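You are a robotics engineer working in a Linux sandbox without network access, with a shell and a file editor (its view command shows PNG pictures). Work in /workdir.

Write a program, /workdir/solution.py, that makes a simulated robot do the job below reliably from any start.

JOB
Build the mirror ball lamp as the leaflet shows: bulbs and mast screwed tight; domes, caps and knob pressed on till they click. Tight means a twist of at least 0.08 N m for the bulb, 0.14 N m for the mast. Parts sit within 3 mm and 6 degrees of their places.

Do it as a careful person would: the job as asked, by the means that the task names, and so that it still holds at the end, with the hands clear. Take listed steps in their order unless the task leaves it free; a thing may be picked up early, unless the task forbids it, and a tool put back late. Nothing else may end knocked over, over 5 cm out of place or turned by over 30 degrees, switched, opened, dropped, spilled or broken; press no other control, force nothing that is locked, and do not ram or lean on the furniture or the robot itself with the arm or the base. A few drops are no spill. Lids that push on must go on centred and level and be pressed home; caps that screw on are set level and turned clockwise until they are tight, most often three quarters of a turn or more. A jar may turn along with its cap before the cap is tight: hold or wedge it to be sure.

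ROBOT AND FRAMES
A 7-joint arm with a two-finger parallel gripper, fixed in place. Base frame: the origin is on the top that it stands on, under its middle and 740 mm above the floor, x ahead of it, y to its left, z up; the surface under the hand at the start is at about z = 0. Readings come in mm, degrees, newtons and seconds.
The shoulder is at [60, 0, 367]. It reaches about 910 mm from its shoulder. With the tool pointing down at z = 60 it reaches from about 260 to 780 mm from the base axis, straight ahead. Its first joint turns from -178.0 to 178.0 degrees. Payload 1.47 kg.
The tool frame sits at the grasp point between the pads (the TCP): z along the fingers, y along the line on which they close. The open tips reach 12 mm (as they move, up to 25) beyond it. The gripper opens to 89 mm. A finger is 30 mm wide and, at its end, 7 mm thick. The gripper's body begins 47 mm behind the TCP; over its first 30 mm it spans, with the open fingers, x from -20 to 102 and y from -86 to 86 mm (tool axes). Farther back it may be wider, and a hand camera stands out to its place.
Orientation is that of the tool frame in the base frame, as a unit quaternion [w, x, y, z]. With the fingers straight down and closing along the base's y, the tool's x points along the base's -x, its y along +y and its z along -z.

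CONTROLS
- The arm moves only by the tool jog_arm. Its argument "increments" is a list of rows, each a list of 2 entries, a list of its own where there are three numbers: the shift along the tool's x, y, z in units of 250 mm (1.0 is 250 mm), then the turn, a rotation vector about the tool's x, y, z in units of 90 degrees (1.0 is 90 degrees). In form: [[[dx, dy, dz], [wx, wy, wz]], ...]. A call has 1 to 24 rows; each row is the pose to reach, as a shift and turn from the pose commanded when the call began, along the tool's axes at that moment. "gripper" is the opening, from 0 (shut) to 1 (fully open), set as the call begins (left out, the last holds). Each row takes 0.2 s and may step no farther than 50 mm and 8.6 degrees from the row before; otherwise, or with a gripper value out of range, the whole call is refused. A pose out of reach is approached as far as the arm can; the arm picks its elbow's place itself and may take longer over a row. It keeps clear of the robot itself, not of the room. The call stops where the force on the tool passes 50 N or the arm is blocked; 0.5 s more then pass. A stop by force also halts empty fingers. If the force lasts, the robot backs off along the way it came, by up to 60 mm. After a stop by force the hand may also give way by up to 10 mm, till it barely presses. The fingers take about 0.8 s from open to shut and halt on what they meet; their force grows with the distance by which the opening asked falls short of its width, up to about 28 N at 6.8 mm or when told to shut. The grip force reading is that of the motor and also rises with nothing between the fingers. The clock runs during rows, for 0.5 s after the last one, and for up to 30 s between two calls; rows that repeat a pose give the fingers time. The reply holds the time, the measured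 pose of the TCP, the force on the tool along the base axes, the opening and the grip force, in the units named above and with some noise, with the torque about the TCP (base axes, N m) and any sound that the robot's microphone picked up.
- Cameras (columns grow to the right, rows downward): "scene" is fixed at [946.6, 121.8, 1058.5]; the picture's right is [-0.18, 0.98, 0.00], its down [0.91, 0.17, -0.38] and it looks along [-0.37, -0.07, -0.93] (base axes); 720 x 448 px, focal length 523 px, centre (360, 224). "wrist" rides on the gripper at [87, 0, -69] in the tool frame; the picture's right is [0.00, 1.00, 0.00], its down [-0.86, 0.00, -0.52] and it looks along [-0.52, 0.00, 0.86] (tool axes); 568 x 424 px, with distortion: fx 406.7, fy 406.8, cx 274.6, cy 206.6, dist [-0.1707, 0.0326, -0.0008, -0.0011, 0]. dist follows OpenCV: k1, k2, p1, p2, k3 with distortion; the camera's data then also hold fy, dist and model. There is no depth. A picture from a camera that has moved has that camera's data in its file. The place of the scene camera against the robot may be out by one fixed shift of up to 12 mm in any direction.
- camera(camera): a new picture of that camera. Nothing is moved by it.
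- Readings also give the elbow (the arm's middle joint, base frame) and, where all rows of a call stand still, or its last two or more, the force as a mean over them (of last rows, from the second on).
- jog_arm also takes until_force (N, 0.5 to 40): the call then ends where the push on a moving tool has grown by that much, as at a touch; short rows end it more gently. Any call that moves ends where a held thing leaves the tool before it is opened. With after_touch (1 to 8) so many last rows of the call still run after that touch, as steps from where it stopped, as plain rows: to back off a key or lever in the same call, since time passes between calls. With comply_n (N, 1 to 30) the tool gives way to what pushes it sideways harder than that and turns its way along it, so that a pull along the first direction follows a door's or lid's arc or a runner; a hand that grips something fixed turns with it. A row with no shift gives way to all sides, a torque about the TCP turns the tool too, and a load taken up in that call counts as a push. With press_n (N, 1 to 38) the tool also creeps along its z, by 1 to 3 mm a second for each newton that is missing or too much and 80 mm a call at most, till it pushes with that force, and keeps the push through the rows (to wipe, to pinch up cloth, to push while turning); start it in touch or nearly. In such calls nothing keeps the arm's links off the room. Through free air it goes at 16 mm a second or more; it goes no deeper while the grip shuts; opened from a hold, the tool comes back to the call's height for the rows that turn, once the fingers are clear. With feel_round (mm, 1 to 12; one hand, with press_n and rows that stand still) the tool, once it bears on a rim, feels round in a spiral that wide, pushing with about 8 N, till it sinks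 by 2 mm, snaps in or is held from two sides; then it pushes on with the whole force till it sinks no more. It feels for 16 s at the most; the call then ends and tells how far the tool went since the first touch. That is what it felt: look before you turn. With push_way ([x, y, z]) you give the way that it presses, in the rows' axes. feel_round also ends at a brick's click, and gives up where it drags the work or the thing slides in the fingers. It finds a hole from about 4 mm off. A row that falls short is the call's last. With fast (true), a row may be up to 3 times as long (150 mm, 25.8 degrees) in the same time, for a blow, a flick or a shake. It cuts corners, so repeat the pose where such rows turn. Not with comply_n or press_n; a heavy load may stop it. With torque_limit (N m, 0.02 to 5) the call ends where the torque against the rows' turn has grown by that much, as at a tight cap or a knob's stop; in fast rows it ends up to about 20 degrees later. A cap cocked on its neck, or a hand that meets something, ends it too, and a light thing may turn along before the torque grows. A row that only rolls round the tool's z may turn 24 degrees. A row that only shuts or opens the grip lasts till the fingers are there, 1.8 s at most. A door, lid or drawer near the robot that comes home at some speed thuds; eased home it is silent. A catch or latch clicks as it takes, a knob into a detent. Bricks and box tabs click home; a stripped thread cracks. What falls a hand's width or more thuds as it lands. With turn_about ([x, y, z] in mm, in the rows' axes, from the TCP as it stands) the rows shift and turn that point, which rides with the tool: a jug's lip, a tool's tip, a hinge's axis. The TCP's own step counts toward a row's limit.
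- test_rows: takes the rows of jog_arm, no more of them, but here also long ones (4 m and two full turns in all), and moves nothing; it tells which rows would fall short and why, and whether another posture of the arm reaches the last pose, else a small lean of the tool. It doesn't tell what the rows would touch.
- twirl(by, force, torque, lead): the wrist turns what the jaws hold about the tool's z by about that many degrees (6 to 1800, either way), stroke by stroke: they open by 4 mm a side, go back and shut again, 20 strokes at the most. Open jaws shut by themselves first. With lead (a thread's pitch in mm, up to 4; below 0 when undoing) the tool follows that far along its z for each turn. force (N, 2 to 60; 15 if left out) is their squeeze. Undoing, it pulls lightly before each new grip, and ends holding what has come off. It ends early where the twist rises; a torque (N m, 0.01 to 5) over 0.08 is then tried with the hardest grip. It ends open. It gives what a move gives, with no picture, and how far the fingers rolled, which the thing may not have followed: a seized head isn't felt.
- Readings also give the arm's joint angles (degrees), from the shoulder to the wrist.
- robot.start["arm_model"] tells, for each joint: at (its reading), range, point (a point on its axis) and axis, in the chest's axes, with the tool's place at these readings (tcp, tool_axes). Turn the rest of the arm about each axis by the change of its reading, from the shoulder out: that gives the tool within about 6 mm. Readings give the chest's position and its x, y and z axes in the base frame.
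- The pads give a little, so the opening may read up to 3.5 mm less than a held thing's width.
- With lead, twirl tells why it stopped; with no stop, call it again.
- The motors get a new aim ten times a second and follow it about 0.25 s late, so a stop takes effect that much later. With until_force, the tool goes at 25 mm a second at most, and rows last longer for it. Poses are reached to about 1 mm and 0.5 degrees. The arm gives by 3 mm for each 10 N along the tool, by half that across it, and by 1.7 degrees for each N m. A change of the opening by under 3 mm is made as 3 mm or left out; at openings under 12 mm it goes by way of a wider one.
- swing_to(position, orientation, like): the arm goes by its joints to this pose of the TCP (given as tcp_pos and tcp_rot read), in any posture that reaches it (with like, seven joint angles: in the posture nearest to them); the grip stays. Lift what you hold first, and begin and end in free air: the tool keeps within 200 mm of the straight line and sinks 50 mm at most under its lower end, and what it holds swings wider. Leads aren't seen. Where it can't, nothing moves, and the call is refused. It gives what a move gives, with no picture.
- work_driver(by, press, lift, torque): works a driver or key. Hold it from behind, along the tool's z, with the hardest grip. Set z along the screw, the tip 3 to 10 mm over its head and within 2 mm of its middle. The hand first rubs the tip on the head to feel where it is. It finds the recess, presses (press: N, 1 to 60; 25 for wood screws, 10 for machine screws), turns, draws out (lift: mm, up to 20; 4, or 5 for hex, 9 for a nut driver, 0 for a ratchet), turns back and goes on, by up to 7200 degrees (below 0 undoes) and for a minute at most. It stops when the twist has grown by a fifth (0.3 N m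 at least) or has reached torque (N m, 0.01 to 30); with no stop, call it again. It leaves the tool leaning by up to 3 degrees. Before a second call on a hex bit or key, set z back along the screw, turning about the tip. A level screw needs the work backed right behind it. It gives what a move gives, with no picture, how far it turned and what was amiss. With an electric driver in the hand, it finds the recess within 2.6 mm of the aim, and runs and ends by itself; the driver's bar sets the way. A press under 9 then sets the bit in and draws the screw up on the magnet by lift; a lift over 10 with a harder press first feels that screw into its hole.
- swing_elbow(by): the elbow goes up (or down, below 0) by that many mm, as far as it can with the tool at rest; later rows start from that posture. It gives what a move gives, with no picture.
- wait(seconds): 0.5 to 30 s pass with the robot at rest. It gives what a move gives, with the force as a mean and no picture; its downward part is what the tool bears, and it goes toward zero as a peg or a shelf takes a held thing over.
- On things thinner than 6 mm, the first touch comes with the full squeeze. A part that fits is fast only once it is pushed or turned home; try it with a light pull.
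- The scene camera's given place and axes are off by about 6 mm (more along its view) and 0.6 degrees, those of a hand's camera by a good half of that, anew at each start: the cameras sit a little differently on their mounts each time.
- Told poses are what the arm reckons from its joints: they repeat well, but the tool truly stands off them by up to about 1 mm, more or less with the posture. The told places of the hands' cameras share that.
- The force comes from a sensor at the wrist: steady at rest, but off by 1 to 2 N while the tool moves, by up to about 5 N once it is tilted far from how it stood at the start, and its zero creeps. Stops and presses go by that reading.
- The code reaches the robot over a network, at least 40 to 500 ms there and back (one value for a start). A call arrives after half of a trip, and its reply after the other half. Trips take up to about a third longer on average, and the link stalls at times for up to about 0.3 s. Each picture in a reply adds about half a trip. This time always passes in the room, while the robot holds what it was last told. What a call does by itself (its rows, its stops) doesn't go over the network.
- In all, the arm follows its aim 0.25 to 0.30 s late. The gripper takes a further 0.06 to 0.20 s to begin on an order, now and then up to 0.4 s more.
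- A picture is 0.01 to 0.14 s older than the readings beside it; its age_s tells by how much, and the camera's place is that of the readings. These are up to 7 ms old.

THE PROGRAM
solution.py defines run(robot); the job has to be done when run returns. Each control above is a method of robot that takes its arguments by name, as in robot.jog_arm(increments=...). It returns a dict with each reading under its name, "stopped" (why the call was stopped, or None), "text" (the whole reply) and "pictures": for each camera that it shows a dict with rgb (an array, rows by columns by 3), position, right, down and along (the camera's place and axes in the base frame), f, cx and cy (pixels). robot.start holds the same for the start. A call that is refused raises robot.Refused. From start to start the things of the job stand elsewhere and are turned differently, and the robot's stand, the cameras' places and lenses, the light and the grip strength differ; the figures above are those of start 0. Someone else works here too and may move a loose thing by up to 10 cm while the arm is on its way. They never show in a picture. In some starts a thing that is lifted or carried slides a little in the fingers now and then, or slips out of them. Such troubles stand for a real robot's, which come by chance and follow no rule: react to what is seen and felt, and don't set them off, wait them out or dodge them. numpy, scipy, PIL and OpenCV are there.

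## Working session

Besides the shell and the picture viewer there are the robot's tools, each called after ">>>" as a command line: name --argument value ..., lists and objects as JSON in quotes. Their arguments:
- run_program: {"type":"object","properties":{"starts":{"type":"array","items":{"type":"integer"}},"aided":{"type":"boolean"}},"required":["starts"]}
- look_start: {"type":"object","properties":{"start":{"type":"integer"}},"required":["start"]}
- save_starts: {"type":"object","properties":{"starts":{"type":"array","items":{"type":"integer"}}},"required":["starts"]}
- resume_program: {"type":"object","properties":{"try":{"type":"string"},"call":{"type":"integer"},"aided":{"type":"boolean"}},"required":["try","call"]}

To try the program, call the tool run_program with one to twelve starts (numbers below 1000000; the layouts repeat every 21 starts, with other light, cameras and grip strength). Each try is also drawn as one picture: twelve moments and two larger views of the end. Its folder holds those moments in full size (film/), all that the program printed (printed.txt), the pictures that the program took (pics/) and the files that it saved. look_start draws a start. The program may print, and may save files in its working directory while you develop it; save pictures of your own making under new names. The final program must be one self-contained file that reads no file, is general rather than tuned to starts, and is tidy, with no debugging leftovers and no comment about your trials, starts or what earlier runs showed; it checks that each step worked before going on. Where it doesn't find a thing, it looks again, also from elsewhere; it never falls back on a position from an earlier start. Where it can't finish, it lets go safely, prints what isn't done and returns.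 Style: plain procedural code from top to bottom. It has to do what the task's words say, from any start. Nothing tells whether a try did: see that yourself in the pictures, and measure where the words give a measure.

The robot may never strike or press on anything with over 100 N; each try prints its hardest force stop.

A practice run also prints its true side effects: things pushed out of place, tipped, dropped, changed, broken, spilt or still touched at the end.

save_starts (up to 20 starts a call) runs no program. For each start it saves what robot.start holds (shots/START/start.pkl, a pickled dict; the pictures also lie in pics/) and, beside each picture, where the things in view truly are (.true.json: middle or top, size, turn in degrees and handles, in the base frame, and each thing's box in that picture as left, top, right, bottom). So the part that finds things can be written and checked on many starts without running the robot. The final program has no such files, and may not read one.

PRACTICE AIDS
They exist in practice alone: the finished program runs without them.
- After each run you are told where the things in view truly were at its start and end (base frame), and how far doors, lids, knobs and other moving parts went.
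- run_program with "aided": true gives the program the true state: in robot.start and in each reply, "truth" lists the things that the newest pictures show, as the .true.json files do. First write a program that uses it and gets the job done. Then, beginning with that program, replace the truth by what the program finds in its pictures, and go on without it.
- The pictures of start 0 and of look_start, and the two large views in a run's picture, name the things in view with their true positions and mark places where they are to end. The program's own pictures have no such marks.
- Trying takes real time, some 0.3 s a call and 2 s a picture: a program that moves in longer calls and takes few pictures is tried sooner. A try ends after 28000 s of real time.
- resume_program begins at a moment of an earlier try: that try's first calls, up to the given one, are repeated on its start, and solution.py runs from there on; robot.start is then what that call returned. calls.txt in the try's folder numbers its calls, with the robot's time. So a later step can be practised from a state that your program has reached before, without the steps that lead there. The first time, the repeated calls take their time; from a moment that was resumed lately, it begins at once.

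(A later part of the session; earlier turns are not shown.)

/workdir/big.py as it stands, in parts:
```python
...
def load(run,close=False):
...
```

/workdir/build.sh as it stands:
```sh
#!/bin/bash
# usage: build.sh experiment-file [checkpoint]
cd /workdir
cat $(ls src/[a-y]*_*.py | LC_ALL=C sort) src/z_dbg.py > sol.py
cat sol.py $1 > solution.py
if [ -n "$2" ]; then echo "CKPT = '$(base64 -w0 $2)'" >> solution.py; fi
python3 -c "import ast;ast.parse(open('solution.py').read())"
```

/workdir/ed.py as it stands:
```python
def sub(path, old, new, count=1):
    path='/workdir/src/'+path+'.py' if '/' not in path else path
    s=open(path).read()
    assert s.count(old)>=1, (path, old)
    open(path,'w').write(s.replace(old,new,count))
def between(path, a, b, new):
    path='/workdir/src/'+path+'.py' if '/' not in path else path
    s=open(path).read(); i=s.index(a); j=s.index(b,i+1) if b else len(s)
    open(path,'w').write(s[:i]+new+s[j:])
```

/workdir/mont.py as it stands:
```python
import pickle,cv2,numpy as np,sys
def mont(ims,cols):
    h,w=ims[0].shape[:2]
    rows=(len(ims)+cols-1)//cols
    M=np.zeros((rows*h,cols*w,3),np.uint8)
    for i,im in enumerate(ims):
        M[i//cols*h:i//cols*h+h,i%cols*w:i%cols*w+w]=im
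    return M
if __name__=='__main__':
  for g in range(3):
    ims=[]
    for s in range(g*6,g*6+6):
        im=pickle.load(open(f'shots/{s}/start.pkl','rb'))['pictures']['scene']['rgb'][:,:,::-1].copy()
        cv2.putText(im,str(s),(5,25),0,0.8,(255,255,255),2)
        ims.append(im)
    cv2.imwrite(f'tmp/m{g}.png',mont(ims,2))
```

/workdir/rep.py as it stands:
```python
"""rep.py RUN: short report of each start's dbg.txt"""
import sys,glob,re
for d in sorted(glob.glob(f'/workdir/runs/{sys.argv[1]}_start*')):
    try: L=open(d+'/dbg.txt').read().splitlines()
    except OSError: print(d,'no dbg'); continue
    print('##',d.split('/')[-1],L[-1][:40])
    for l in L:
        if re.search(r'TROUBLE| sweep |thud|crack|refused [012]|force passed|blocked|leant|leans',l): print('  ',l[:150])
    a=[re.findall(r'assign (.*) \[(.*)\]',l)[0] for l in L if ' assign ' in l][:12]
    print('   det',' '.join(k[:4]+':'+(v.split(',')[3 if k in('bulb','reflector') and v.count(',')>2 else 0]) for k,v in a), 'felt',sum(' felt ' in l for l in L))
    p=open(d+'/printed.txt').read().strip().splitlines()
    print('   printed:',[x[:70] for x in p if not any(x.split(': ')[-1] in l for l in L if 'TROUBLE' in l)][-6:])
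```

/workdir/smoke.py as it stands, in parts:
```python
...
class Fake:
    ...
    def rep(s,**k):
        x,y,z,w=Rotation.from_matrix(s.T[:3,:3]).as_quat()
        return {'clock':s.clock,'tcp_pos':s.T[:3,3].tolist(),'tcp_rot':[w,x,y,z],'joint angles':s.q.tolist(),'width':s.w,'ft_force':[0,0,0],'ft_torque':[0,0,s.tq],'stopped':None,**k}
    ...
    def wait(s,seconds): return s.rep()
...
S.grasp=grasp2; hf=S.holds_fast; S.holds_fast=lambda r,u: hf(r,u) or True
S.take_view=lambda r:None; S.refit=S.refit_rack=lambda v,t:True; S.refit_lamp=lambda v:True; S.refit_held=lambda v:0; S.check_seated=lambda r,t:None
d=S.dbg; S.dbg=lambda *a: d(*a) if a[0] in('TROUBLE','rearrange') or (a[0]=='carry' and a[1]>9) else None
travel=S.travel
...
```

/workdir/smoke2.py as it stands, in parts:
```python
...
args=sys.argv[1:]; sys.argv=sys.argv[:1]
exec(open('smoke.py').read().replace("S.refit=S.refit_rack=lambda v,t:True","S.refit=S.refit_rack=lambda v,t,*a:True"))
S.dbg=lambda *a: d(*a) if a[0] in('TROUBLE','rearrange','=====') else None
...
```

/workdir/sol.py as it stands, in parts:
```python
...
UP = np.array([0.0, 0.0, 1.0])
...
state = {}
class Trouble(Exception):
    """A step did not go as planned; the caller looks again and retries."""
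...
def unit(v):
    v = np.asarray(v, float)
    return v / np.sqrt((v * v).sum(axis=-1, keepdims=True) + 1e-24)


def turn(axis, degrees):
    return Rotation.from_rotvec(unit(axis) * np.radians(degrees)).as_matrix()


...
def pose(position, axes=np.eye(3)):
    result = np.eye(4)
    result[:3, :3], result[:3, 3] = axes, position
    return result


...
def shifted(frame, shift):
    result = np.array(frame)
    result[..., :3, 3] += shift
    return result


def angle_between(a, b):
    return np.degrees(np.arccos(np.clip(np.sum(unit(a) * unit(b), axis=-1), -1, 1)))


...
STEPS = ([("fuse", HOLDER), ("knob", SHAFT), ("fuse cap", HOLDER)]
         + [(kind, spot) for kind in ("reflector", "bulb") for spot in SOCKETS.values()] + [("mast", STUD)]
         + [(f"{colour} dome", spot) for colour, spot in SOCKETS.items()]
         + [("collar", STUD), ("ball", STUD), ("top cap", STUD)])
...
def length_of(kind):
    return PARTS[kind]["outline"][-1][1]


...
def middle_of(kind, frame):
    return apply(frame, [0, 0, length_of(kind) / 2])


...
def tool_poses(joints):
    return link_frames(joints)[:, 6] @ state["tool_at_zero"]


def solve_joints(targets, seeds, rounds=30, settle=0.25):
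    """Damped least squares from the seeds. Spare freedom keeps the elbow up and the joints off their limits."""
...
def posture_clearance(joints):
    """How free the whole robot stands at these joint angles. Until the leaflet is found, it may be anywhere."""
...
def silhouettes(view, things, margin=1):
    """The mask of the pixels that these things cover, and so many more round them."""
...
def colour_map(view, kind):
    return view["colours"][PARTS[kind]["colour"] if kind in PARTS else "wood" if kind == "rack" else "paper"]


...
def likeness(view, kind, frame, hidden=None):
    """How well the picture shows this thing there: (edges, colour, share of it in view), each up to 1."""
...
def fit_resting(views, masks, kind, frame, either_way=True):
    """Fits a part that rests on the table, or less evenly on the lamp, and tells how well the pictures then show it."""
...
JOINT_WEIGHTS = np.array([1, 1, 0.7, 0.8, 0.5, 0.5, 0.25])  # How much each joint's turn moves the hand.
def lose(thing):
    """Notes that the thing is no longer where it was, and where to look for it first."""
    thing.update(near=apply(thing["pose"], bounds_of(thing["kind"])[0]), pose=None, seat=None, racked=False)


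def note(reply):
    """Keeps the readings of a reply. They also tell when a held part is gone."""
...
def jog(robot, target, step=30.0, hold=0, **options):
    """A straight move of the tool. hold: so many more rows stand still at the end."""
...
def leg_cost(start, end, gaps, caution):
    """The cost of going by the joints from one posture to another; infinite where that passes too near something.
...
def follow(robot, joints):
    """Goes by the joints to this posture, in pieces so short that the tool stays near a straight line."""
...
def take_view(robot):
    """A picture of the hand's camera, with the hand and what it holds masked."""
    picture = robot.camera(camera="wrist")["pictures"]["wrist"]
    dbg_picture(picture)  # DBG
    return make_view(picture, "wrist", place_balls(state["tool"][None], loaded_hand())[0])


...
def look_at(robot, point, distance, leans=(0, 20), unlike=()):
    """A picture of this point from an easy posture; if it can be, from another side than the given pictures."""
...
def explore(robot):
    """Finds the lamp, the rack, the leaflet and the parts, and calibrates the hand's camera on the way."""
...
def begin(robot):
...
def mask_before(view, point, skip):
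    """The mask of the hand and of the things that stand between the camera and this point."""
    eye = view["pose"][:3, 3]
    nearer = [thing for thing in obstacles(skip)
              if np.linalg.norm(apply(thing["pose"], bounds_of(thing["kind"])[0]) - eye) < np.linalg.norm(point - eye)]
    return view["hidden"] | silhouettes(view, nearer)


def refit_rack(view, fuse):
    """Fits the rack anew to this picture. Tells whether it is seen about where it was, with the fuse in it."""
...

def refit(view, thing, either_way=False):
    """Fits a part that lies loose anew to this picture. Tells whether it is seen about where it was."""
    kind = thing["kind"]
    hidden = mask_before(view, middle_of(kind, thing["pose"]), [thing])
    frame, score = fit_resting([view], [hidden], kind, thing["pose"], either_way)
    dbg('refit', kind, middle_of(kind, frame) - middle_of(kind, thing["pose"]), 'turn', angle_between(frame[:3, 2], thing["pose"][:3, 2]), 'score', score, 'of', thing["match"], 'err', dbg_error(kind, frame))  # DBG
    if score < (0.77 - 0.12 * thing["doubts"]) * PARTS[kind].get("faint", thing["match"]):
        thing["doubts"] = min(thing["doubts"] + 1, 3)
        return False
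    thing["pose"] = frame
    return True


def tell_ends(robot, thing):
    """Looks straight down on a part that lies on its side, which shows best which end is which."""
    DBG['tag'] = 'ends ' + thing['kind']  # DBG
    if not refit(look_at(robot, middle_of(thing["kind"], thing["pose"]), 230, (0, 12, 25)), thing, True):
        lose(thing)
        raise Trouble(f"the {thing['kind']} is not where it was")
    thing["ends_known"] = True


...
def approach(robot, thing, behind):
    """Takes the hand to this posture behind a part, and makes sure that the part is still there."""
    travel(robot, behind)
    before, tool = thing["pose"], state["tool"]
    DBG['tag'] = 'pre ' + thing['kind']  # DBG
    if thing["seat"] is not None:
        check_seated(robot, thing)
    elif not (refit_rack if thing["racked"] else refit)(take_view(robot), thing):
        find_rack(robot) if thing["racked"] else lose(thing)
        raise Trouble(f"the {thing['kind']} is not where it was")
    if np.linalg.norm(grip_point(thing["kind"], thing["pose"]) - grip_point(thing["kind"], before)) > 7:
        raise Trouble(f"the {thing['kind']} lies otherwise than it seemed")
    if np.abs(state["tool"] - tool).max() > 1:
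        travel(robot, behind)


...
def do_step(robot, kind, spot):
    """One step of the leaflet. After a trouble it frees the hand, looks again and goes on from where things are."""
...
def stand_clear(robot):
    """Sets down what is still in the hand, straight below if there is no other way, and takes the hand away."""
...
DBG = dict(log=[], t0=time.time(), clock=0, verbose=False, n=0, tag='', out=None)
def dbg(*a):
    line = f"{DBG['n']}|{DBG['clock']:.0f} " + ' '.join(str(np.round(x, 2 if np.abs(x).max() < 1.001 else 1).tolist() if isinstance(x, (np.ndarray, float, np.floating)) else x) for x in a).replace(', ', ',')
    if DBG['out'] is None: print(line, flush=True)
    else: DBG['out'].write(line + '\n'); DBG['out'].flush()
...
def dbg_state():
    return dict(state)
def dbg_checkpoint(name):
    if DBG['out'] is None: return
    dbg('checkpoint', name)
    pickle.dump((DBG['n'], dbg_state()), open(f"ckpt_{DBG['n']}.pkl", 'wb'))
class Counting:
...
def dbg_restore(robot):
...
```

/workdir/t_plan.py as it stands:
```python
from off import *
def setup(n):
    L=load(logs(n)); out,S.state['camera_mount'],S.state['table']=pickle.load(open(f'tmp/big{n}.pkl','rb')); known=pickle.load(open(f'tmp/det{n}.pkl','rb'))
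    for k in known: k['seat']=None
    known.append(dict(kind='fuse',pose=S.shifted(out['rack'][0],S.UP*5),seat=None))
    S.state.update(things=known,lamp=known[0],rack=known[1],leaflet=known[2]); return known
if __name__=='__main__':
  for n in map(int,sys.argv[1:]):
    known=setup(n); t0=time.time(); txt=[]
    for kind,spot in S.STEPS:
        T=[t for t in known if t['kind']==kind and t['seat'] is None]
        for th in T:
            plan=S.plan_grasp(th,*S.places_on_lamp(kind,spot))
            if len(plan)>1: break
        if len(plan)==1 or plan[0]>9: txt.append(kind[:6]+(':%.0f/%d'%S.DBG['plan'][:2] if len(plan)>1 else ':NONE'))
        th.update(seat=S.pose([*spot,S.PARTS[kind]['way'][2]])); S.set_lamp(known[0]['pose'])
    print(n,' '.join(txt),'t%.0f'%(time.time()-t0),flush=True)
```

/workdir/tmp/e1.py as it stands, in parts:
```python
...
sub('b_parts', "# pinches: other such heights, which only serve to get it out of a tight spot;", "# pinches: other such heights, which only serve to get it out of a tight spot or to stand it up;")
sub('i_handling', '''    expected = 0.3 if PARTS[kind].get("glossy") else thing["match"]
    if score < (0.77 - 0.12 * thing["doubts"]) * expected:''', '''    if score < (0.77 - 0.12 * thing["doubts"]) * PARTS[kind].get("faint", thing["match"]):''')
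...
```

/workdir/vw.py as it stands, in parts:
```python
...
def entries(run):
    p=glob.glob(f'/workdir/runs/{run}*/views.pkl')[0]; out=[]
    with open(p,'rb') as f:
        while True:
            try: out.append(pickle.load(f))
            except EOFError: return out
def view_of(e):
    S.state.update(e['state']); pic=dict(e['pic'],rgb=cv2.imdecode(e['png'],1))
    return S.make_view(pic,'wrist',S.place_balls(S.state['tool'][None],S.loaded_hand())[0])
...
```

```bash
cd /workdir; cat > t_rec.py <<'EOF'
import sys
args=sys.argv[1:]; sys.argv=sys.argv[:1]
exec(open('smoke.py').read().replace("S.refit=S.refit_rack=lambda v,t:True","S.refit=S.refit_rack=lambda v,t,*a:True"))
S.look_at=lambda *a:None
import copy
def travel3(r,b):
    with open(f'tmp/travels{n}.pkl','ab') as f: pickle.dump((b,S.dbg_state()),f)
    travel(r,b)
S.travel=travel3
for n in map(int,args):
    open(f'tmp/travels{n}.pkl','wb').close()
    known=setup(n); t0=time.time()
    for t in known: t.update(near=None,doubts=0,ends_known=True,racked=t['kind']=='fuse')
    r=Fake(); S.note(r.rep()); S.state['swung']=False; print('layout',n,flush=True)
    for kind,spot in S.STEPS:
        if not S.do_step(r,kind,spot): print('FAILED',kind); break
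    print('  t',round(time.time()-t0),'clock',round(r.clock),flush=True)
EOF
export PYTHONPATH=.:$PYTHONPATH OMP_NUM_THREADS=1; (python3 t_rec.py 20 3 5 8 > tmp/rec1.txt 2>&1 &) ; (python3 t_rec.py 0 2 12 16 > tmp/rec2.txt 2>&1 &)
for k in 125:104 126:114 127:62 128:139 128:368 128:615 130:287 131:105; do s=${k%:*}; n=${k#*:}; echo "# $k"; grep -B4 -A4 "^$n|.*TROUBLE" runs/036_start$s/dbg.txt | grep -v checkpoint | cut -c1-170; done
```

```text
# 125:104
97|167 ===== fuse cap c5.3/sl40/tilt40/o18 879.7
101|175 refit fuse cap [-0.4,0.08,0.0] turn 0.05 score 0.89 of 0.75 err -
103|180    . z 41.2 F [-0.6,-0.1,-0.7] T [0.0,-0.12,0.03] w 41.9 {'stopped': 'row 6: touch'}
104|182 TROUBLE the fingers met something on their way to the part
108|187 assign fuse cap [0.87]
108|187 ===== fuse cap c5.4/sl40/tilt40/o18 880.1
111|194 refit fuse cap [-0.51,0.15,0.01] turn 0.03 score 0.86 of 0.75 err -
# 126:114
102|169 ===== fuse cap c5.3/sl40/tilt40/o18 892.5
105|176 refit fuse cap [-0.29,-0.39,0.02] turn 0.06 score 0.88 of 0.75 err -
112|186 grip fuse cap 0.0 expected 24.0 F [-0.6,0.0,0.6]
114|189 TROUBLE the fingers did not close on the fuse cap
118|195 assign fuse cap [0.87]
118|195 ===== fuse cap c4.6/sl30/tilt30/o18 852.4
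121|201 refit fuse cap [-0.18,0.03,0.0] turn 0.0 score 0.92 of 0.75 err -
# 127:62
52|110 ===== knob c2.8/sl-0/tilt0/o18 716.8
55|115 refit knob [0.17,-0.2,-0.01] turn 0.01 score 0.89 of 0.75 err -
60|124 grip knob 0.0 expected 21.0 F [0.4,-0.2,-0.2]
62|128 TROUBLE the fingers did not close on the knob
66|135 assign knob [0.88]
66|135 ===== knob c2.8/sl-0/tilt0/o18 750.5
69|139 refit knob [0.14,-0.41,-0.0] turn 0.01 score 0.77 of 0.75 err -
# 128:139
136|255 assign reflector [0.81,0.09]
136|255 ===== reflector c8.0/sl-20/tilt20/o18 245.7
139|264 refit reflector [-1.2,0.0,0.0] turn 0.04 score 0.42 of 0.75 err -
139|264 TROUBLE the reflector is not where it was
143|271 assign reflector [0.83,0.09]
143|271 ===== reflector c8.0/sl-20/tilt20/o18 246.0
146|280 refit reflector [-1.3,-0.2,0.0] turn 0.05 score 0.49 of 0.75 err -
# 128:368
361|930 ===== mast NONE 845.4
361|930 rearrange c9.9/sl80/tilt25/o9 (0,2.5,9,np.float64(14.0),0.0)
365|963 refit mast [-2.2,-1.6,-0.0] turn 1.7 score 0.84 of 0.63 err -
367|969    . z 43.6 F [0.1,0.7,-0.9] T [-0.05,-0.03,-0.01] w 23.1 {'stopped': 'row 6: touch'}
368|972 TROUBLE the fingers met something on their way to the part
372|979 assign mast [0.51,0.25]
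372|979 ===== mast NONE 845.2
372|979 rearrange c9.1/sl-80/tilt25/o14 (-10,0,14,np.float64(30.0),0.0)
# 128:615
602|1472 ===== collar c3.4/sl-0/tilt0/o18 740.9
606|1479 refit collar [-0.49,-0.31,-0.01] turn 0.01 score 0.86 of 0.75 err -
613|1491 grip collar 0.0 expected 32.0 F [-0.4,0.0,-0.5]
615|1495 TROUBLE the fingers did not close on the collar
619|1501 assign collar [0.94]
619|1501 ===== collar c4.9/sl20/tilt20/o18 829.2
622|1507 refit collar [-0.25,-0.6,0.02] turn 0.03 score 0.92 of 0.75 err -
# 130:287
281|625 ===== bulb c8.5/sl70/tilt22/o7 296.7
284|634 refit bulb [-0.23,0.66,-0.03] turn 0.93 score 0.9 of 0.75 err -
286|640    . z 34.9 F [0.3,0.4,0.3] T [-0.02,0.02,-0.03] w 32.0 {'stopped': 'row 7: touch'}
287|642 TROUBLE the fingers met something on their way to the part
291|646 assign bulb [0.85,0.29]
291|646 ===== bulb c11.3/sl70/tilt25/o7 296.7
294|657 refit bulb [-0.12,0.74,-0.39] turn 1.3 score 0.88 of 0.75 err -
# 131:105
93|158 ===== fuse cap c4.5/sl30/tilt30/o18 857.2
96|165 refit fuse cap [-1.9,0.4,-0.0] turn 0.03 score 0.6 of 0.68 err -
103|175 grip fuse cap 0.0 expected 24.0 F [0.0,-0.5,-0.2]
105|179 TROUBLE the fingers did not close on the fuse cap
109|184 assign fuse cap [0.86]
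109|184 ===== fuse cap c9.6/sl50/tilt50/o18 913.7
112|192 refit fuse cap [-0.56,-0.64,0.01] turn 0.07 score 0.89 of 0.75 err -
```

```bash
cd /workdir; grep -B42 -A22 "^499|.*TROUBLE" runs/036_start131/dbg.txt | grep -v checkpoint | cut -c1-210
```

```text
432|986    . z 151.3 F [0.8,0.7,-0.4] T [-0.07,0.05,-0.06] w 49.7 {'stopped': 'row 3: touch'}
435|989 down [-64.9,51.2,99.9] [0.1,-1.5,1.9]
436|990    . z 146.1 F [0.6,0.7,-0.6] T [-0.08,0.04,-0.05] w 49.7 {'stopped': 'row 3: touch'}
439|993 down [-64.8,50.1,94.7] [-0.1,-1.4,1.5]
440|994    . z 142.3 F [0.6,0.5,-0.4] T [-0.04,0.04,-0.05] w 49.7 {'stopped': 'row 3: touch'}
444|998 down [-64.1,49.4,89.7] [0.2,-1.3,1.7]
445|999    . z 137.3 F [0.5,0.5,-0.9] T [-0.11,0.05,-0.05] w 49.7 {'stopped': 'row 2: touch'}
449|1003 down [-64.1,48.3,85.9] [1.5,-1.3,1.7]
450|1004    . z 133.7 F [0.6,0.4,-0.3] T [-0.03,0.03,-0.06] w 49.7 {'stopped': 'row 2: touch'}
454|1008 down [-65.0,47.5,82.9] [1.6,-1.5,1.9]
455|1009    . z 130.6 F [0.9,1.2,-0.6] T [-0.11,0.05,-0.08] w 49.7 {'stopped': 'row 2: touch'}
458|1012 down [-66.1,47.1,79.7] [-0.3,-1.7,1.8]
459|1017 carry 3.3
461|1018 lamp [0.09,0.13,-0.14] edges 0.65 share 0.11 3
461|1018 held blue dome foot [0.6,-1.1,-0.0] turn 1.6 [0.64,0.51,0.3,0.17,0.22,0.16,0.12,0.14] err -
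467|1026    . z 129.5 F [0.6,0.9,0.8] T [-0.07,0.05,-0.03] w 49.7 {'stopped': 'row 11: touch'}
467|1026 down [-69.7,54.6,80.1] [0.0,0.3,1.1]
468|1027    . z 129.5 F [0.3,0.8,1.0] T [-0.09,0.05,-0.03] w 49.7 {'stopped': 'row 2: touch'}
468|1027 down [-69.6,54.6,80.1] [-0.3,0.2,1.3]
469|1044    . z 129.4 F [-0.3,1.3,5.9] T [-0.16,0.09,-0.07] w 49.7 {'the tool went since the first touch': [0.5,0.2,0.0]}
470|1045 felt [-69.1,54.3,80.0] [-0.7,0.1,3.5]
471|1046    . z 129.4 F [0.4,1.0,0.8] T [-0.11,0.05,-0.05] w 49.7 {'stopped': 'row 2: touch'}
471|1046 down [-68.8,54.2,80.0] [-0.2,0.4,1.1]
472|1050 carry 3.2
474|1051 lamp [-0.22,-0.03,0.06] edges 0.58 share 0.1 3
477|1054 lamp [0.11,-0.54,0.58] edges 0.57 share 0.62 3
477|1054 big lamp [460.0,175.4] 0.38 0.34
479|1059 lamp [0.21,-0.0,0.93] edges 0.82 share 0.63 1
479|1059 carry 3.6
482|1065 lamp [-0.24,0.17,-0.17] edges 0.58 share 0.11 3
485|1069 lamp [0.04,-0.13,-0.27] edges 0.63 share 0.61 3
485|1069 carry 3.3
488|1072 lamp [-0.67,-0.1,-0.24] edges 0.61 share 0.11 3
488|1072 held blue dome foot [0.22,0.12,-0.05] turn 0.12 [0.64,0.52,0.14,0.18,0.14,0.15,0.11,0.05] err -
494|1080    . z 129.9 F [0.4,0.7,1.2] T [-0.07,0.04,-0.05] w 49.7 {'stopped': 'row 11: touch'}
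494|1080 down [-69.7,55.1,79.9] [-0.3,-0.1,1.9]
495|1081    . z 129.9 F [0.5,0.8,0.9] T [-0.08,0.05,-0.06] w 49.7 {'stopped': 'row 2: touch'}
495|1081 down [-69.6,55.1,79.9] [-0.2,0.0,1.6]
496|1098    . z 129.6 F [-0.8,2.7,8.6] T [-0.1,0.07,-0.04] w 49.7 {'the tool went since the first touch': [1.1,0.1,0.0]}
497|1099 felt [-69.9,53.9,79.8] [0.2,0.0,1.0]
498|1100    . z 129.8 F [0.4,0.8,1.0] T [-0.07,0.05,-0.05] w 49.7 {'stopped': 'row 2: touch'}
498|1100 down [-69.8,54.0,79.8] [-0.3,0.0,1.7]
499|1104 TROUBLE the blue dome does not go on
499|1104 carry 1.7
502|1110 held blue dome foot [-0.03,-0.06,-0.19] turn 0.06 [0.67,0.56,0.34,0.39,0.23,0.21,0.12,0.06] err -
505|1117    . z 36.7 F [0.5,-0.2,1.1] T [-0.02,0.08,0.06] w 49.7 {'stopped': 'row 15: touch'}
505|1117 put blue dome [0.15,-0.23,0.67] [-0.1,-0.1,1.2]
511|1124 assign blue dome [0.42]
513|1127 refit blue dome [-1.8,2.9,-0.0] turn 178.0 score 0.53 of 0.42 err -
513|1127 ===== blue dome c8.6/sl60/tilt33/o18 417.3
517|1138 refit blue dome [-0.6,-3.3,0.0] turn 0.03 score 0.64 of 0.42 err -
521|1146 grip blue dome 49.7 expected 50.0 F [0.3,0.5,0.0]
522|1148 carry 3.9
523|1148 swing refused 3 [16.5,13.5,-28.7,151.7,-79.0,25.5,-61.5] [60.7,22.8,-15.6,102.5,-22.5,108.6,151.6] it found no way there; nothing moved
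527|1155 lamp [0.03,0.41,-0.03] edges 0.86 share 0.1 1
527|1155 held blue dome foot [0.32,-0.11,0.0] turn 0.09 [1.0,0.9,0.9,0.9,0.8,0.8,0.6,0.2] err -
531|1164    . z 87.0 F [0.3,0.2,1.5] T [-0.09,0.05,-0.03] w 49.7 {'stopped': 'row 20: touch'}
531|1164 down [-69.1,55.2,38.7] [-0.3,-0.4,2.1]
532|1166 press 15 [-69.1,55.0,38.4] [-2.7,-1.1,15.3]
537|1171 pull 3.2 [-0.1,0.3,-0.1] fast False
538|1173    . z 85.5 F [-3.3,-1.1,23.6] T [-0.26,0.34,-0.04] w 49.7 {'heard': 'snap'}
538|1173 press 24 [-69.6,54.9,37.3] [-3.9,-1.7,24.2]
544|1179 pull -0.02 [1.7,1.1,-4.5] fast True
548|1183 lamp [0.25,-0.16,-0.52] edges 0.94 share 0.21 1
```

```bash
cd /workdir; grep -A22 "checkpoint before 12" runs/036_start131/dbg.txt | cut -c1-200; cat vw.py; grep -h "refit.*dome.*turn 1[67]" runs/0[23][0-9]*/dbg.txt | wc -l;  grep -h "refit.*dome" runs/0[23][0-9]*/dbg.txt | wc -l
```

```text
398|941 checkpoint before 12 blue dome
400|943 refit blue dome [-2.9,-3.8,0.0] turn 177.1 score 0.55 of 0.54 err -
400|943 ===== blue dome c5.7/sl60/tilt30/o18 414.7
403|948 refit blue dome [-3.9,-2.9,0.0] turn 4.7 score 0.37 of 0.54 err -
408|957 grip blue dome 50.4 expected 50.0 F [1.4,0.5,3.2]
409|958 carry 3.6
413|966 lamp [-0.24,-0.25,0.06] edges 0.89 share 0.1 1
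413|966 held blue dome foot [0.34,-0.97,0.19] turn 0.21 [0.84,0.75,0.81,0.81,0.56,0.7,0.54,0.39] err -
419|972    . z 163.5 F [0.7,0.6,-0.5] T [-0.07,0.03,-0.05] w 50.4 {'stopped': 'row 2: touch'}
425|978 down [-67.8,53.4,112.3] [0.7,-1.0,2.8]
426|980    . z 158.3 F [0.7,0.5,-0.6] T [-0.07,0.04,-0.06] w 50.0 {'stopped': 'row 3: touch'}
431|985 down [-66.3,52.0,105.1] [0.0,-1.6,2.3]
432|986    . z 151.3 F [0.8,0.7,-0.4] T [-0.07,0.05,-0.06] w 49.7 {'stopped': 'row 3: touch'}
435|989 down [-64.9,51.2,99.9] [0.1,-1.5,1.9]
436|990    . z 146.1 F [0.6,0.7,-0.6] T [-0.08,0.04,-0.05] w 49.7 {'stopped': 'row 3: touch'}
439|993 down [-64.8,50.1,94.7] [-0.1,-1.4,1.5]
440|994    . z 142.3 F [0.6,0.5,-0.4] T [-0.04,0.04,-0.05] w 49.7 {'stopped': 'row 3: touch'}
444|998 down [-64.1,49.4,89.7] [0.2,-1.3,1.7]
445|999    . z 137.3 F [0.5,0.5,-0.9] T [-0.11,0.05,-0.05] w 49.7 {'stopped': 'row 2: touch'}
449|1003 down [-64.1,48.3,85.9] [1.5,-1.3,1.7]
450|1004    . z 133.7 F [0.6,0.4,-0.3] T [-0.03,0.03,-0.06] w 49.7 {'stopped': 'row 2: touch'}
454|1008 down [-65.0,47.5,82.9] [1.6,-1.5,1.9]
455|1009    . z 130.6 F [0.9,1.2,-0.6] T [-0.11,0.05,-0.08] w 49.7 {'stopped': 'row 2: touch'}
"""view saved views: vw.py run [tag-substring ...] -> tmp/o.png"""
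import sys,pickle,numpy as np,cv2,glob
import sol as S
from mont import mont
def entries(run):
    p=glob.glob(f'/workdir/runs/{run}*/views.pkl')[0]; out=[]
    with open(p,'rb') as f:
        while True:
            try: out.append(pickle.load(f))
            except EOFError: return out
def view_of(e):
    S.state.update(e['state']); pic=dict(e['pic'],rgb=cv2.imdecode(e['png'],1))
    return S.make_view(pic,'wrist',S.place_balls(S.state['tool'][None],S.loaded_hand())[0])
if __name__=='__main__':
    E=entries(sys.argv[1]); ims=[]
    for e in E:
        if any(t in e['tag'] or t==str(e['n']) for t in sys.argv[2:]):
            im=cv2.imdecode(e['png'],1)[:,:,::-1].copy(); cv2.putText(im,f"{e['n']} {e['tag']}",(5,20),0,.6,(0,255,255),2); ims.append(im)
    cv2.imwrite('tmp/o.png',mont(ims,min(3,len(ims))))
    print(len(ims))
27
320
```

```bash
cd /workdir; PYTHONPATH=.:$PYTHONPATH python3 vw.py 036_start131 400 403 413 461 477 502 513 517 527
```

```text
9
```

View /workdir/tmp/o.png

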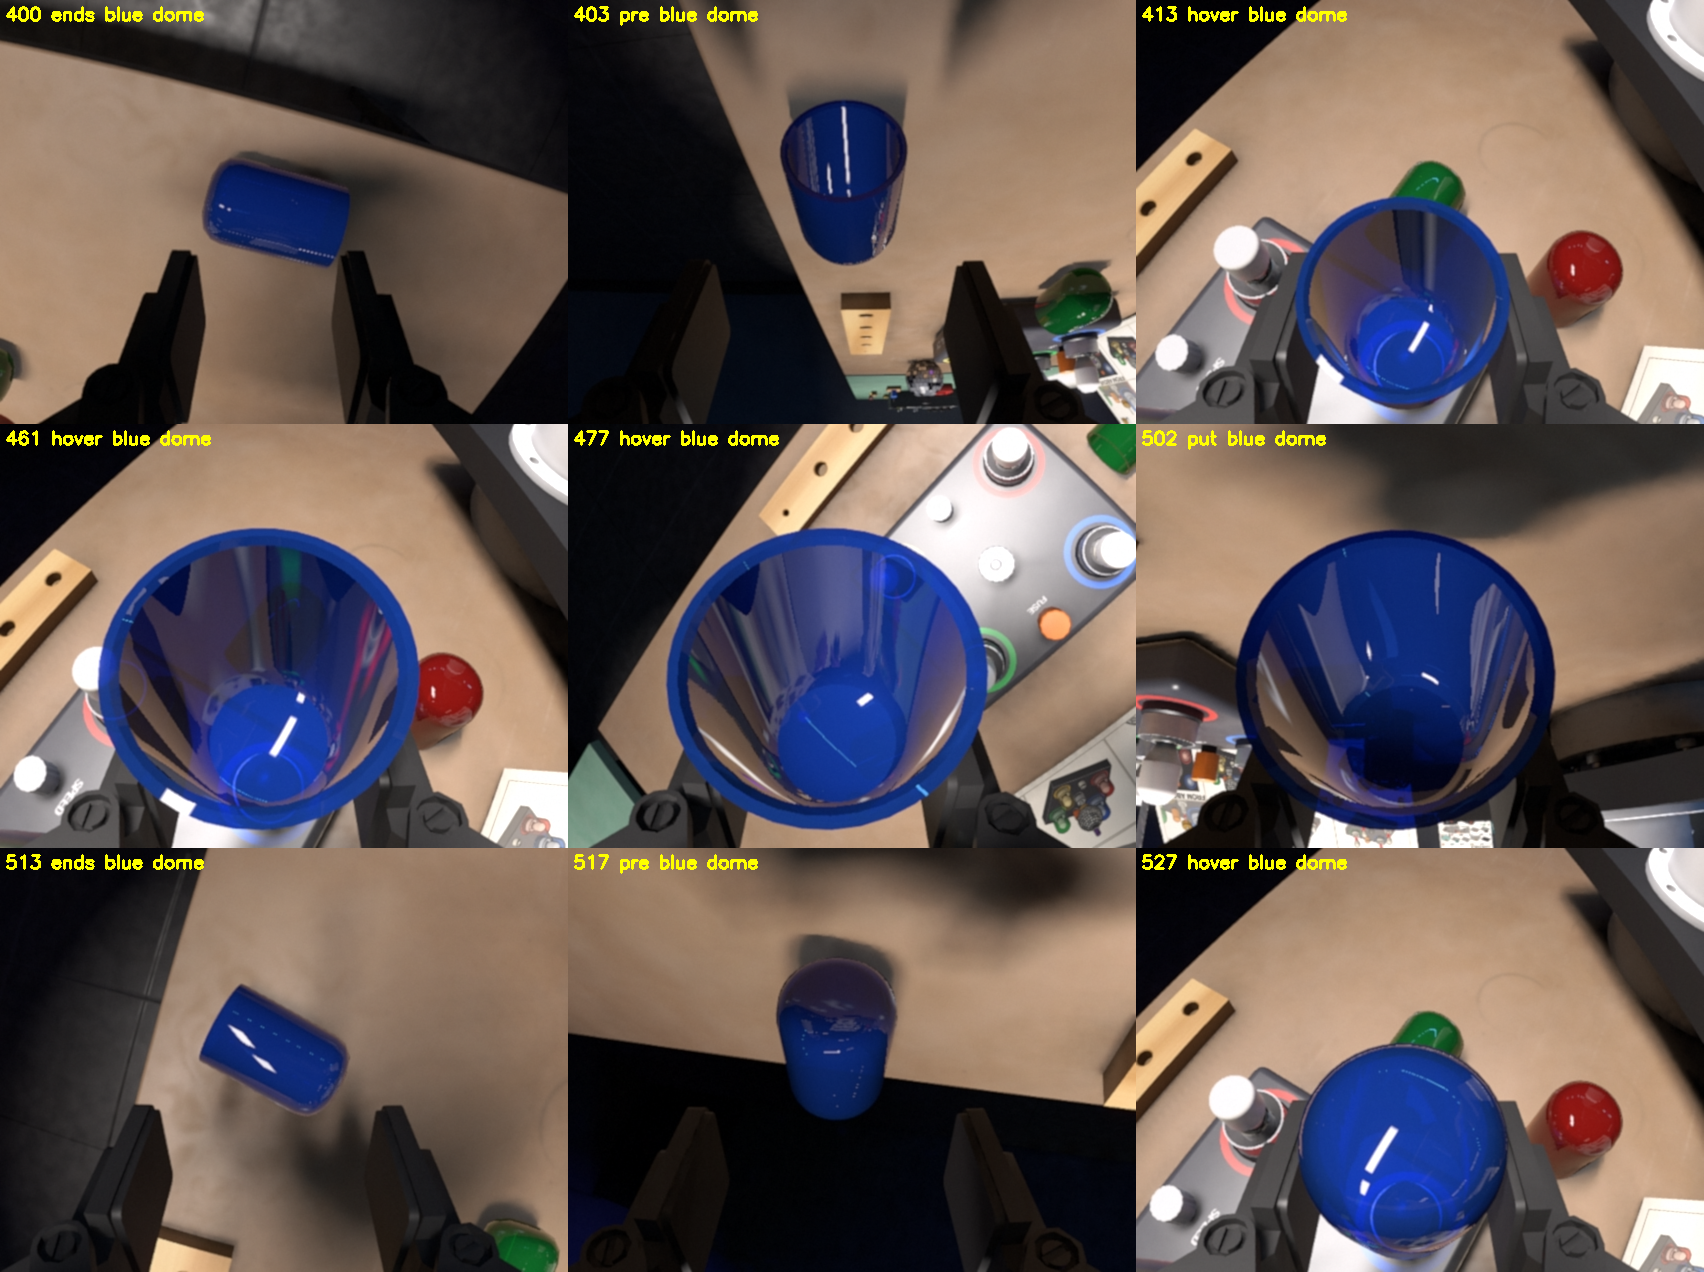

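```bash
cd /workdir; cat tmp/rec1.txt tmp/rec2.txt | grep -v rearr | cut -c1-100; cat > t_ends.py <<'EOF'
import sys,glob,pickle,numpy as np
import sol as S
from vw import entries, view_of
S.dbg=lambda *a:None
out=[]
for d in sorted(glob.glob('runs/02[6-8]_*')+glob.glob('runs/030_*')+glob.glob('runs/036_*')):
    run=d[5:]
    try: E=entries(run)
    except Exception: continue
    for i,e in enumerate(E[:-2]):
        if e['tag'].startswith('ends') and E[i+1]['tag']=='pre '+e['tag'][5:]:
            kind=e['tag'][5:]
            ts=[t for t in E[i+1]['state']['things'] if t['kind']==kind and t['seat'] is None and t['pose'] is not None]
            if len(ts)!=1: continue
            out.append((run,kind,ts[0]['pose'],e,E[i+1]))
pickle.dump(out,open('tmp/ends.pkl','wb')); print(len(out))
EOF
PYTHONPATH=.:$PYTHONPATH python3 t_ends.py
cat > t_ends2.py <<'EOF'
import sys,pickle,numpy as np
import sol as S
from vw import view_of
S.dbg=lambda *a:None
R=[]
for run,kind,frame,e,p in pickle.load(open('tmp/ends.pkl','rb')):
    row=[]
    for x in (e,p):
        v=view_of(x); t=[t for t in S.state['things'] if t['kind']==kind and t['seat'] is None][0]
        hid=S.mask_before(v,S.middle_of(kind,frame),[t])
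        def best(fr): return max(S.fit_resting([v],[hid],kind,fr@S.pose([0,0,s]),False)[1] for s in (-6,0,6))
        row+= [best(frame),best(frame@S.pose([0,0,S.length_of(kind)],S.turn([1,0,0],180)))]
    R.append((round(row[0]-row[1],2),round(row[2]-row[3],2),run,kind,e['n'],np.round(row,2).tolist()))
for r in sorted(R)[:12]: print(r)
print()
for r in sorted(R,key=lambda r:r[1])[:12]: print(r)
print(np.percentile([r[:2] for r in R],[10,50,90],axis=0))
EOF
PYTHONPATH=.:$PYTHONPATH python3 t_ends2.py
```

```text
layout 20
layout 0
96
(np.float64(0.02), np.float64(-0.1), '036_start131', 'blue dome', 400, [0.55, 0.53, 0.4, 0.5])
(np.float64(0.02), np.float64(0.38), '030_start115', 'green dome', 533, [0.46, 0.44, 0.79, 0.41])
(np.float64(0.05), np.float64(0.32), '036_start122', 'red dome', 617, [0.65, 0.6, 0.87, 0.55])
(np.float64(0.08), np.float64(0.2), '036_start127', 'blue dome', 452, [0.64, 0.56, 0.69, 0.49])
(np.float64(0.09), np.float64(-0.05), '028_start78', 'blue dome', 625, [0.58, 0.49, 0.52, 0.57])
(np.float64(0.09), np.float64(0.07), '036_start122', 'yellow dome', 575, [0.58, 0.49, 0.58, 0.51])
(np.float64(0.12), np.float64(0.06), '036_start128', 'green dome', 490, [0.63, 0.51, 0.67, 0.62])
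(np.float64(0.12), np.float64(0.2), '036_start131', 'blue dome', 513, [0.52, 0.4, 0.64, 0.44])
(np.float64(0.12), np.float64(0.42), '030_start115', 'red dome', 659, [0.75, 0.63, 0.9, 0.48])
(np.float64(0.13), np.float64(0.21), '036_start125', 'blue dome', 451, [0.6, 0.47, 0.9, 0.69])
(np.float64(0.14), np.float64(0.07), '036_start122', 'blue dome', 439, [0.5, 0.36, 0.78, 0.72])
(np.float64(0.14), np.float64(0.46), '030_start97', 'green dome', 608, [0.64, 0.5, 0.84, 0.38])

(np.float64(0.02), np.float64(-0.1), '036_start131', 'blue dome', 400, [0.55, 0.53, 0.4, 0.5])
(np.float64(0.09), np.float64(-0.05), '028_start78', 'blue dome', 625, [0.58, 0.49, 0.52, 0.57])
(np.float64(0.18), np.float64(-0.05), '036_start128', 'blue dome', 445, [0.55, 0.37, 0.51, 0.56])
(np.float64(0.17), np.float64(-0.01), '028_start82', 'green dome', 525, [0.58, 0.41, 0.04, 0.06])
(np.float64(0.21), np.float64(0.01), '027_start93', 'green dome', 437, [0.79, 0.58, 0.56, 0.55])
(np.float64(0.26), np.float64(0.01), '028_start81', 'yellow dome', 656, [0.77, 0.51, 0.03, 0.03])
(np.float64(0.22), np.float64(0.02), '036_start124', 'blue dome', 444, [0.51, 0.29, 0.04, 0.02])
(np.float64(0.2), np.float64(0.06), '027_start84', 'blue dome', 500, [0.8, 0.61, 0.51, 0.45])
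(np.float64(0.24), np.float64(0.06), '036_start126', 'green dome', 452, [0.84, 0.6, 0.59, 0.53])
(np.float64(0.12), np.float64(0.06), '036_start128', 'green dome', 490, [0.63, 0.51, 0.67, 0.62])
(np.float64(0.36), np.float64(0.07), '028_start79', 'red dome', 493, [0.79, 0.43, 0.76, 0.69])
(np.float64(0.14), np.float64(0.07), '036_start122', 'blue dome', 439, [0.5, 0.36, 0.78, 0.72])
[[0.135 0.065]
 [0.225 0.215]
 [0.33  0.415]]
```

```bash
cd /workdir; cat > t_ends2.py <<'EOF'
import sys,pickle,numpy as np,cv2
import sol as S
from vw import view_of
S.dbg=lambda *a:None
R=[]
for run,kind,frame,e,p in pickle.load(open('tmp/ends.pkl','rb')):
    if (run,e['n'])==('036_start131',400): frame=frame@S.pose([0,0,S.length_of(kind)],S.turn([1,0,0],180))
    v=view_of(e); t=[t for t in S.state['things'] if t['kind']==kind and t['seat'] is None][0]
    hid=S.mask_before(v,S.middle_of(kind,frame),[t])
    def best(fr): return max((S.fit_resting([v],[hid],kind,fr@S.pose([0,0,s]),False) for s in (-6,0,6)),key=lambda f:f[1])
    fits=[best(frame),best(frame@S.pose([0,0,S.length_of(kind)],S.turn([1,0,0],180)))]
    col=S.colour_map(v,kind).astype(np.float32)
    m=[S.silhouettes(v,[dict(kind=kind,pose=f[0])],0)&~hid for f in fits]
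    near=S.silhouettes(v,[dict(kind=kind,pose=frame)],12)&~hid
    iou=[col[k].sum()/(k.sum()+col[near&~k].sum()) for k in m]
    ins=[S.likeness(v,kind,f[0],hid)[1] for f in fits]
    R.append((round(fits[0][1]-fits[1][1],2),round(iou[0]-iou[1],3),round(ins[0]-ins[1],2),run,kind,e['n'],np.round(iou,2).tolist()))
for k in range(3):
    for r in sorted(R,key=lambda r:r[k])[:6]: print(*r)
    print()
print(np.percentile([r[:3] for r in R],[10,50,90],axis=0))
EOF
PYTHONPATH=.:$PYTHONPATH python3 t_ends2.py
```

```text
-0.02 -0.007 -0.03 036_start131 blue dome 400 [0.84, 0.84]
0.02 -0.027 0.01 030_start115 green dome 533 [0.79, 0.82]
0.05 0.029 0.02 036_start122 red dome 617 [0.9, 0.87]
0.08 0.002 0.02 036_start127 blue dome 452 [0.85, 0.85]
0.09 -0.001 0.02 028_start78 blue dome 625 [0.82, 0.82]
0.09 0.007 0.04 036_start122 yellow dome 575 [0.84, 0.84]

0.19 -0.028 -0.14 030_start103 green dome 466 [0.85, 0.88]
0.02 -0.027 0.01 030_start115 green dome 533 [0.79, 0.82]
0.38 -0.019 -0.07 028_start83 green dome 464 [0.86, 0.88]
0.18 -0.013 -0.05 036_start128 blue dome 445 [0.83, 0.85]
0.29 -0.008 -0.05 036_start124 green dome 491 [0.87, 0.88]
-0.02 -0.007 -0.03 036_start131 blue dome 400 [0.84, 0.84]

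0.19 -0.028 -0.14 030_start103 green dome 466 [0.85, 0.88]
0.17 0.018 -0.1 028_start82 green dome 525 [0.81, 0.79]
0.38 -0.019 -0.07 028_start83 green dome 464 [0.86, 0.88]
0.29 -0.008 -0.05 036_start124 green dome 491 [0.87, 0.88]
0.18 -0.013 -0.05 036_start128 blue dome 445 [0.83, 0.85]
0.39 -0.001 -0.04 027_start84 yellow dome 587 [0.88, 0.88]

[[ 0.135   0.     -0.    ]
 [ 0.225   0.014   0.02  ]
 [ 0.33    0.0505  0.16  ]]
```

```bash
cd /workdir; python3 - <<'EOF'
from ed import *
sub('i_handling', '''def refit(view, thing, either_way=False):
    """Fits a part that lies loose anew to this picture. Tells whether it is seen about where it was."""
    kind = thing["kind"]
    hidden = mask_before(view, middle_of(kind, thing["pose"]), [thing])
    frame, score = fit_resting([view], [hidden], kind, thing["pose"], either_way)
''', '''def refit(views, thing, either_way=False):
    """Fits a part that lies loose anew to these pictures. Tells whether it is seen about where it was."""
    kind = thing["kind"]
    masks = [mask_before(view, middle_of(kind, thing["pose"]), [thing]) for view in views]
    frame, score = fit_resting(views, masks, kind, thing["pose"], either_way)
''')
sub('i_handling', '''    """Looks straight down on a part that lies on its side, which shows best which end is which."""
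    DBG['tag'] = 'ends ' + thing['kind']  # DBG
    if not refit(look_at(robot, middle_of(thing["kind"], thing["pose"]), 230, (0, 12, 25)), thing, True):
''', '''    """Looks down on a part that lies on its side, which shows best which end is which."""
    DBG['tag'] = 'ends ' + thing['kind']  # DBG
    views = []
    for leans in ((0, 12, 25), (15, 25)):
        views.append(look_at(robot, middle_of(thing["kind"], thing["pose"]), 230, leans, views))
    if not refit(views, thing, True):
''')
sub('i_handling', '''    elif not (refit_rack if thing["racked"] else refit)(take_view(robot), thing):
''', '''    elif not (refit_rack(take_view(robot), thing) if thing["racked"] else refit([take_view(robot)], thing)):
''')
EOF
grep -n "refit(" src/*.py; cat tmp/rec1.txt tmp/rec2.txt | grep -v rearr | cut -c1-100; ls -la tmp/travels*
```

```text
src/i_handling.py:27:def refit(views, thing, either_way=False):
src/i_handling.py:46:    if not refit(views, thing, True):
src/i_handling.py:123:    elif not (refit_rack(take_view(robot), thing) if thing["racked"] else refit([take_view(robot)], thing)):
layout 20
  t 98 clock 584
layout 3
layout 0
  t 60 clock 588
layout 2
  t 72 clock 586
layout 12
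-rw-r--r-- 1 agent agent 13750291 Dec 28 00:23 tmp/travels0.pkl
-rw-r--r-- 1 agent agent        0 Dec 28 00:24 tmp/travels12.pkl
-rw-r--r-- 1 agent agent 13733901 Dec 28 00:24 tmp/travels2.pkl
-rw-r--r-- 1 agent agent 13747933 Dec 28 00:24 tmp/travels20.pkl
-rw-r--r-- 1 agent agent  9662849 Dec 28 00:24 tmp/travels3.pkl
```

```bash
cd /workdir; cp sol.py sol_old.py; python3 - <<'EOF'
from ed import *
between('f_motion', 'def leg_cost(', 'def follow(', '''def leg_is_free(start, end, gaps, caution):
    """Whether the arm passes clear of everything as it goes by the joints from one posture to another.

    The room that is asked for grows from what the two ends have, by caution mm for each degree of the way.
    """
    sweep = np.abs(end - start) @ JOINT_WEIGHTS
    shares = np.linspace(0, 1, int(sweep / 3) + 4)
    first, last = np.minimum(gaps, 8 + 17 * caution) - 3
    needed = np.minimum(45, np.minimum(first + caution * sweep * shares, last + caution * sweep * (1 - shares)))
    return (posture_clearance(start + shares[:, None] * (end - start)) >= needed).all()


def route(start, end, caution):
    """Postures that lead clear of everything to the end posture, over higher ones where need be; else None."""
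    ends = np.array([start, end])
    if leg_is_free(start, end, posture_clearance(ends), caution):
        return [end]
    tools = tool_poses(ends)
    lifted = [shifted(tools, UP * height - tools[:, :3, 2] * back)
              for height, back in ((50, 0), (120, 0), (220, 0), (340, 0), (0, 70), (70, 70))]
    nodes, reached = solve_joints(np.vstack(lifted), np.tile(ends, (len(lifted), 1)), settle=0)
    hubs = [(q[0], -5, 0, 110, 0, 75, q[6]) for q in ends] + [(q[0], -10, 0, 85, 0, 70, q[6]) for q in ends]
    raised = [q - (0, shoulder, 0, elbow, 0, 0, 0) for q in ends
              for shoulder, elbow in ((15, 0), (35, 0), (0, 25), (20, 25), (40, 45))]
    raised += [ends.mean(axis=0) - (0, shoulder, 0, 0, 0, 0, 0) for shoulder in (6, 12, 20)]
    nodes = np.vstack([nodes[reached], hubs, np.clip(raised, *state["joint_range"].T + [[5], [-5]])])
    nodes = np.vstack([ends, nodes[posture_clearance(nodes) > 20]])
    gaps, spots = posture_clearance(nodes), tool_poses(nodes)[:, :3, 3]
    costs = 40 + np.abs(nodes[:, None] - nodes) @ JOINT_WEIGHTS + np.linalg.norm(spots[:, None] - spots, axis=2) / 2
    checked = set()
    while True:
        distances, before = dijkstra(costs, indices=0, return_predecessors=True)
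        if not np.isfinite(distances[1]):
            return None
        way = [1]
        while way[0]:
            way.insert(0, before[way[0]])
        legs = [leg for leg in zip(way, way[1:]) if leg not in checked]
        if not legs:
            return list(nodes[way[1:]])
        for i, j in legs:
            checked.add((i, j))
            if not leg_is_free(nodes[i], nodes[j], gaps[[i, j]], caution):
                costs[i, j] = np.inf


''')
EOF
./build.sh empty.py
cat > t_route.py <<'EOF'
import sys,glob,pickle,time,numpy as np
import sol_old, sol
T=[]
for p in sorted(glob.glob('tmp/travels*.pkl')):
    with open(p,'rb') as f:
        while True:
            try: b,st=pickle.load(f)
            except Exception: break
            st.pop('empty_view',None)
            if st['held'] or len(T)%4==0: T.append((b,st))
for S in (sol_old,sol):
    R=[]; t0=time.time()
    for b,st in T:
        S.state.update(st); s=st['joints']
        way=S.route(s,b,1.0); c=1
        if not way: way=S.route(s,b,.25); c=0
        if not way: print('none'); continue
        qs=np.vstack([a+np.linspace(0,1,12)[:,None]*(w-a) for a,w in zip([s]+way,way)])
        P=S.tool_poses(qs)[:,:3,3]; r=np.hypot(P[:,0],P[:,1])
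        R.append((bool(st['held']),len(way),c,P[:,2].max(),P[:,2].max()-max(P[0,2],P[-1,2]),np.linalg.norm(np.diff(P,axis=0),axis=1).sum(),r.max()-max(r[0],r[-1]),P[:,2].mean()))
    R=np.array(R,float); H=R[R[:,0]>0]
    print(S.__name__,len(H),'t',round(time.time()-t0),'legs',np.bincount(H[:,1].astype(int)),'cautious',H[:,2].mean().round(2))
    print(np.percentile(H[:,3:],[50,75,90,97,100],axis=0).round())
EOF
PYTHONPATH=.:$PYTHONPATH python3 t_route.py
```

```text
sol_old 88 t 23 legs [ 0  3 75 10] cautious 1.0
[[ 286.  136.  602.   43.  203.]
 [ 406.  249.  808.   49.  260.]
 [ 493.  309. 1039.  105.  298.]
 [ 602.  471. 1207.  155.  336.]
 [ 610.  483. 1228.  199.  423.]]
sol 88 t 29 legs [ 0  3 62 20  3] cautious 1.0
[[2.19e+02 5.40e+01 4.00e+02 0.00e+00 1.65e+02]
 [2.66e+02 9.70e+01 4.91e+02 1.00e+00 1.88e+02]
 [2.95e+02 1.20e+02 6.36e+02 2.70e+01 2.23e+02]
 [3.58e+02 1.39e+02 8.58e+02 3.80e+01 2.98e+02]
 [4.08e+02 2.20e+02 1.03e+03 9.50e+01 3.12e+02]]
```

```bash
cd /workdir; cp -r src bak/src_036b; cat > stress.py <<'EOF'
import random
real_travel = travel
DROP = dict(armed=False)
def travel(robot, joints):
    thing = state['held']
    if thing and DROP['armed']:
        DROP['armed'] = False
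        way = route(state['joints'], joints, 1.0) or route(state['joints'], joints, 0.25)
        if way:
            share = DROP['rng'].uniform(0, 1.5)
            if share > 1 and len(way) > 1:
                follow(robot, way[0]); way = way[1:]; share -= 1
            follow(robot, state['joints'] + min(share, 1) * (way[0] - state['joints']))
            dbg('DROP', thing['kind'], thing['pose'][:3, 3], 'tilt', angle_between(thing['pose'][:3, 2], UP))
            state['held'] = None
            lose(thing)
            ahead = unit((tool_poses(joints[None])[0] - state['tool'])[:3, 3] * [1, 1, 0]) * 25
            jog(robot, shifted(state['tool'], ahead), step=49, gripper=min(1, (state['width'] + 8) / 89))
            note(robot.wait(seconds=1.5))
            raise Trouble(f"the {thing['kind']} was dropped")
    real_travel(robot, joints)
def run(robot):
    robot = Counting(robot)
    begin(robot) if not dbg_restore(robot) else note(robot.start)
    DROP['rng'] = random.Random(int(abs(robot.start['tcp_pos'][0] * 10 + robot.start['pictures']['scene']['rgb'].sum() % 1000)) if 'CKPT' not in globals() else 1)
    explore(robot) if 'CKPT' not in globals() else None
    failed = []
    for i in range(state.get('done', 0), len(STEPS)):
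        state['done'] = i
        DROP['armed'] = DROP['rng'].random() < (0.3 if STEPS[i][0] in ('reflector', 'bulb') or 'dome' in STEPS[i][0] else 0.8)
        if not do_step(robot, *STEPS[i]):
            failed.append(STEPS[i][0]); dbg('TROUBLE FAILED', STEPS[i][0])
            if STEPS[i][0] == 'mast': break
    dbg_checkpoint('end')
    stand_clear(robot)
    print('failed', failed)
EOF
sed -i 's/TROUBLE| sweep /TROUBLE|DROP| sweep /' rep.py; ./build.sh stress.py; pkill -f t_rec.py
```

```text
(no output)
```

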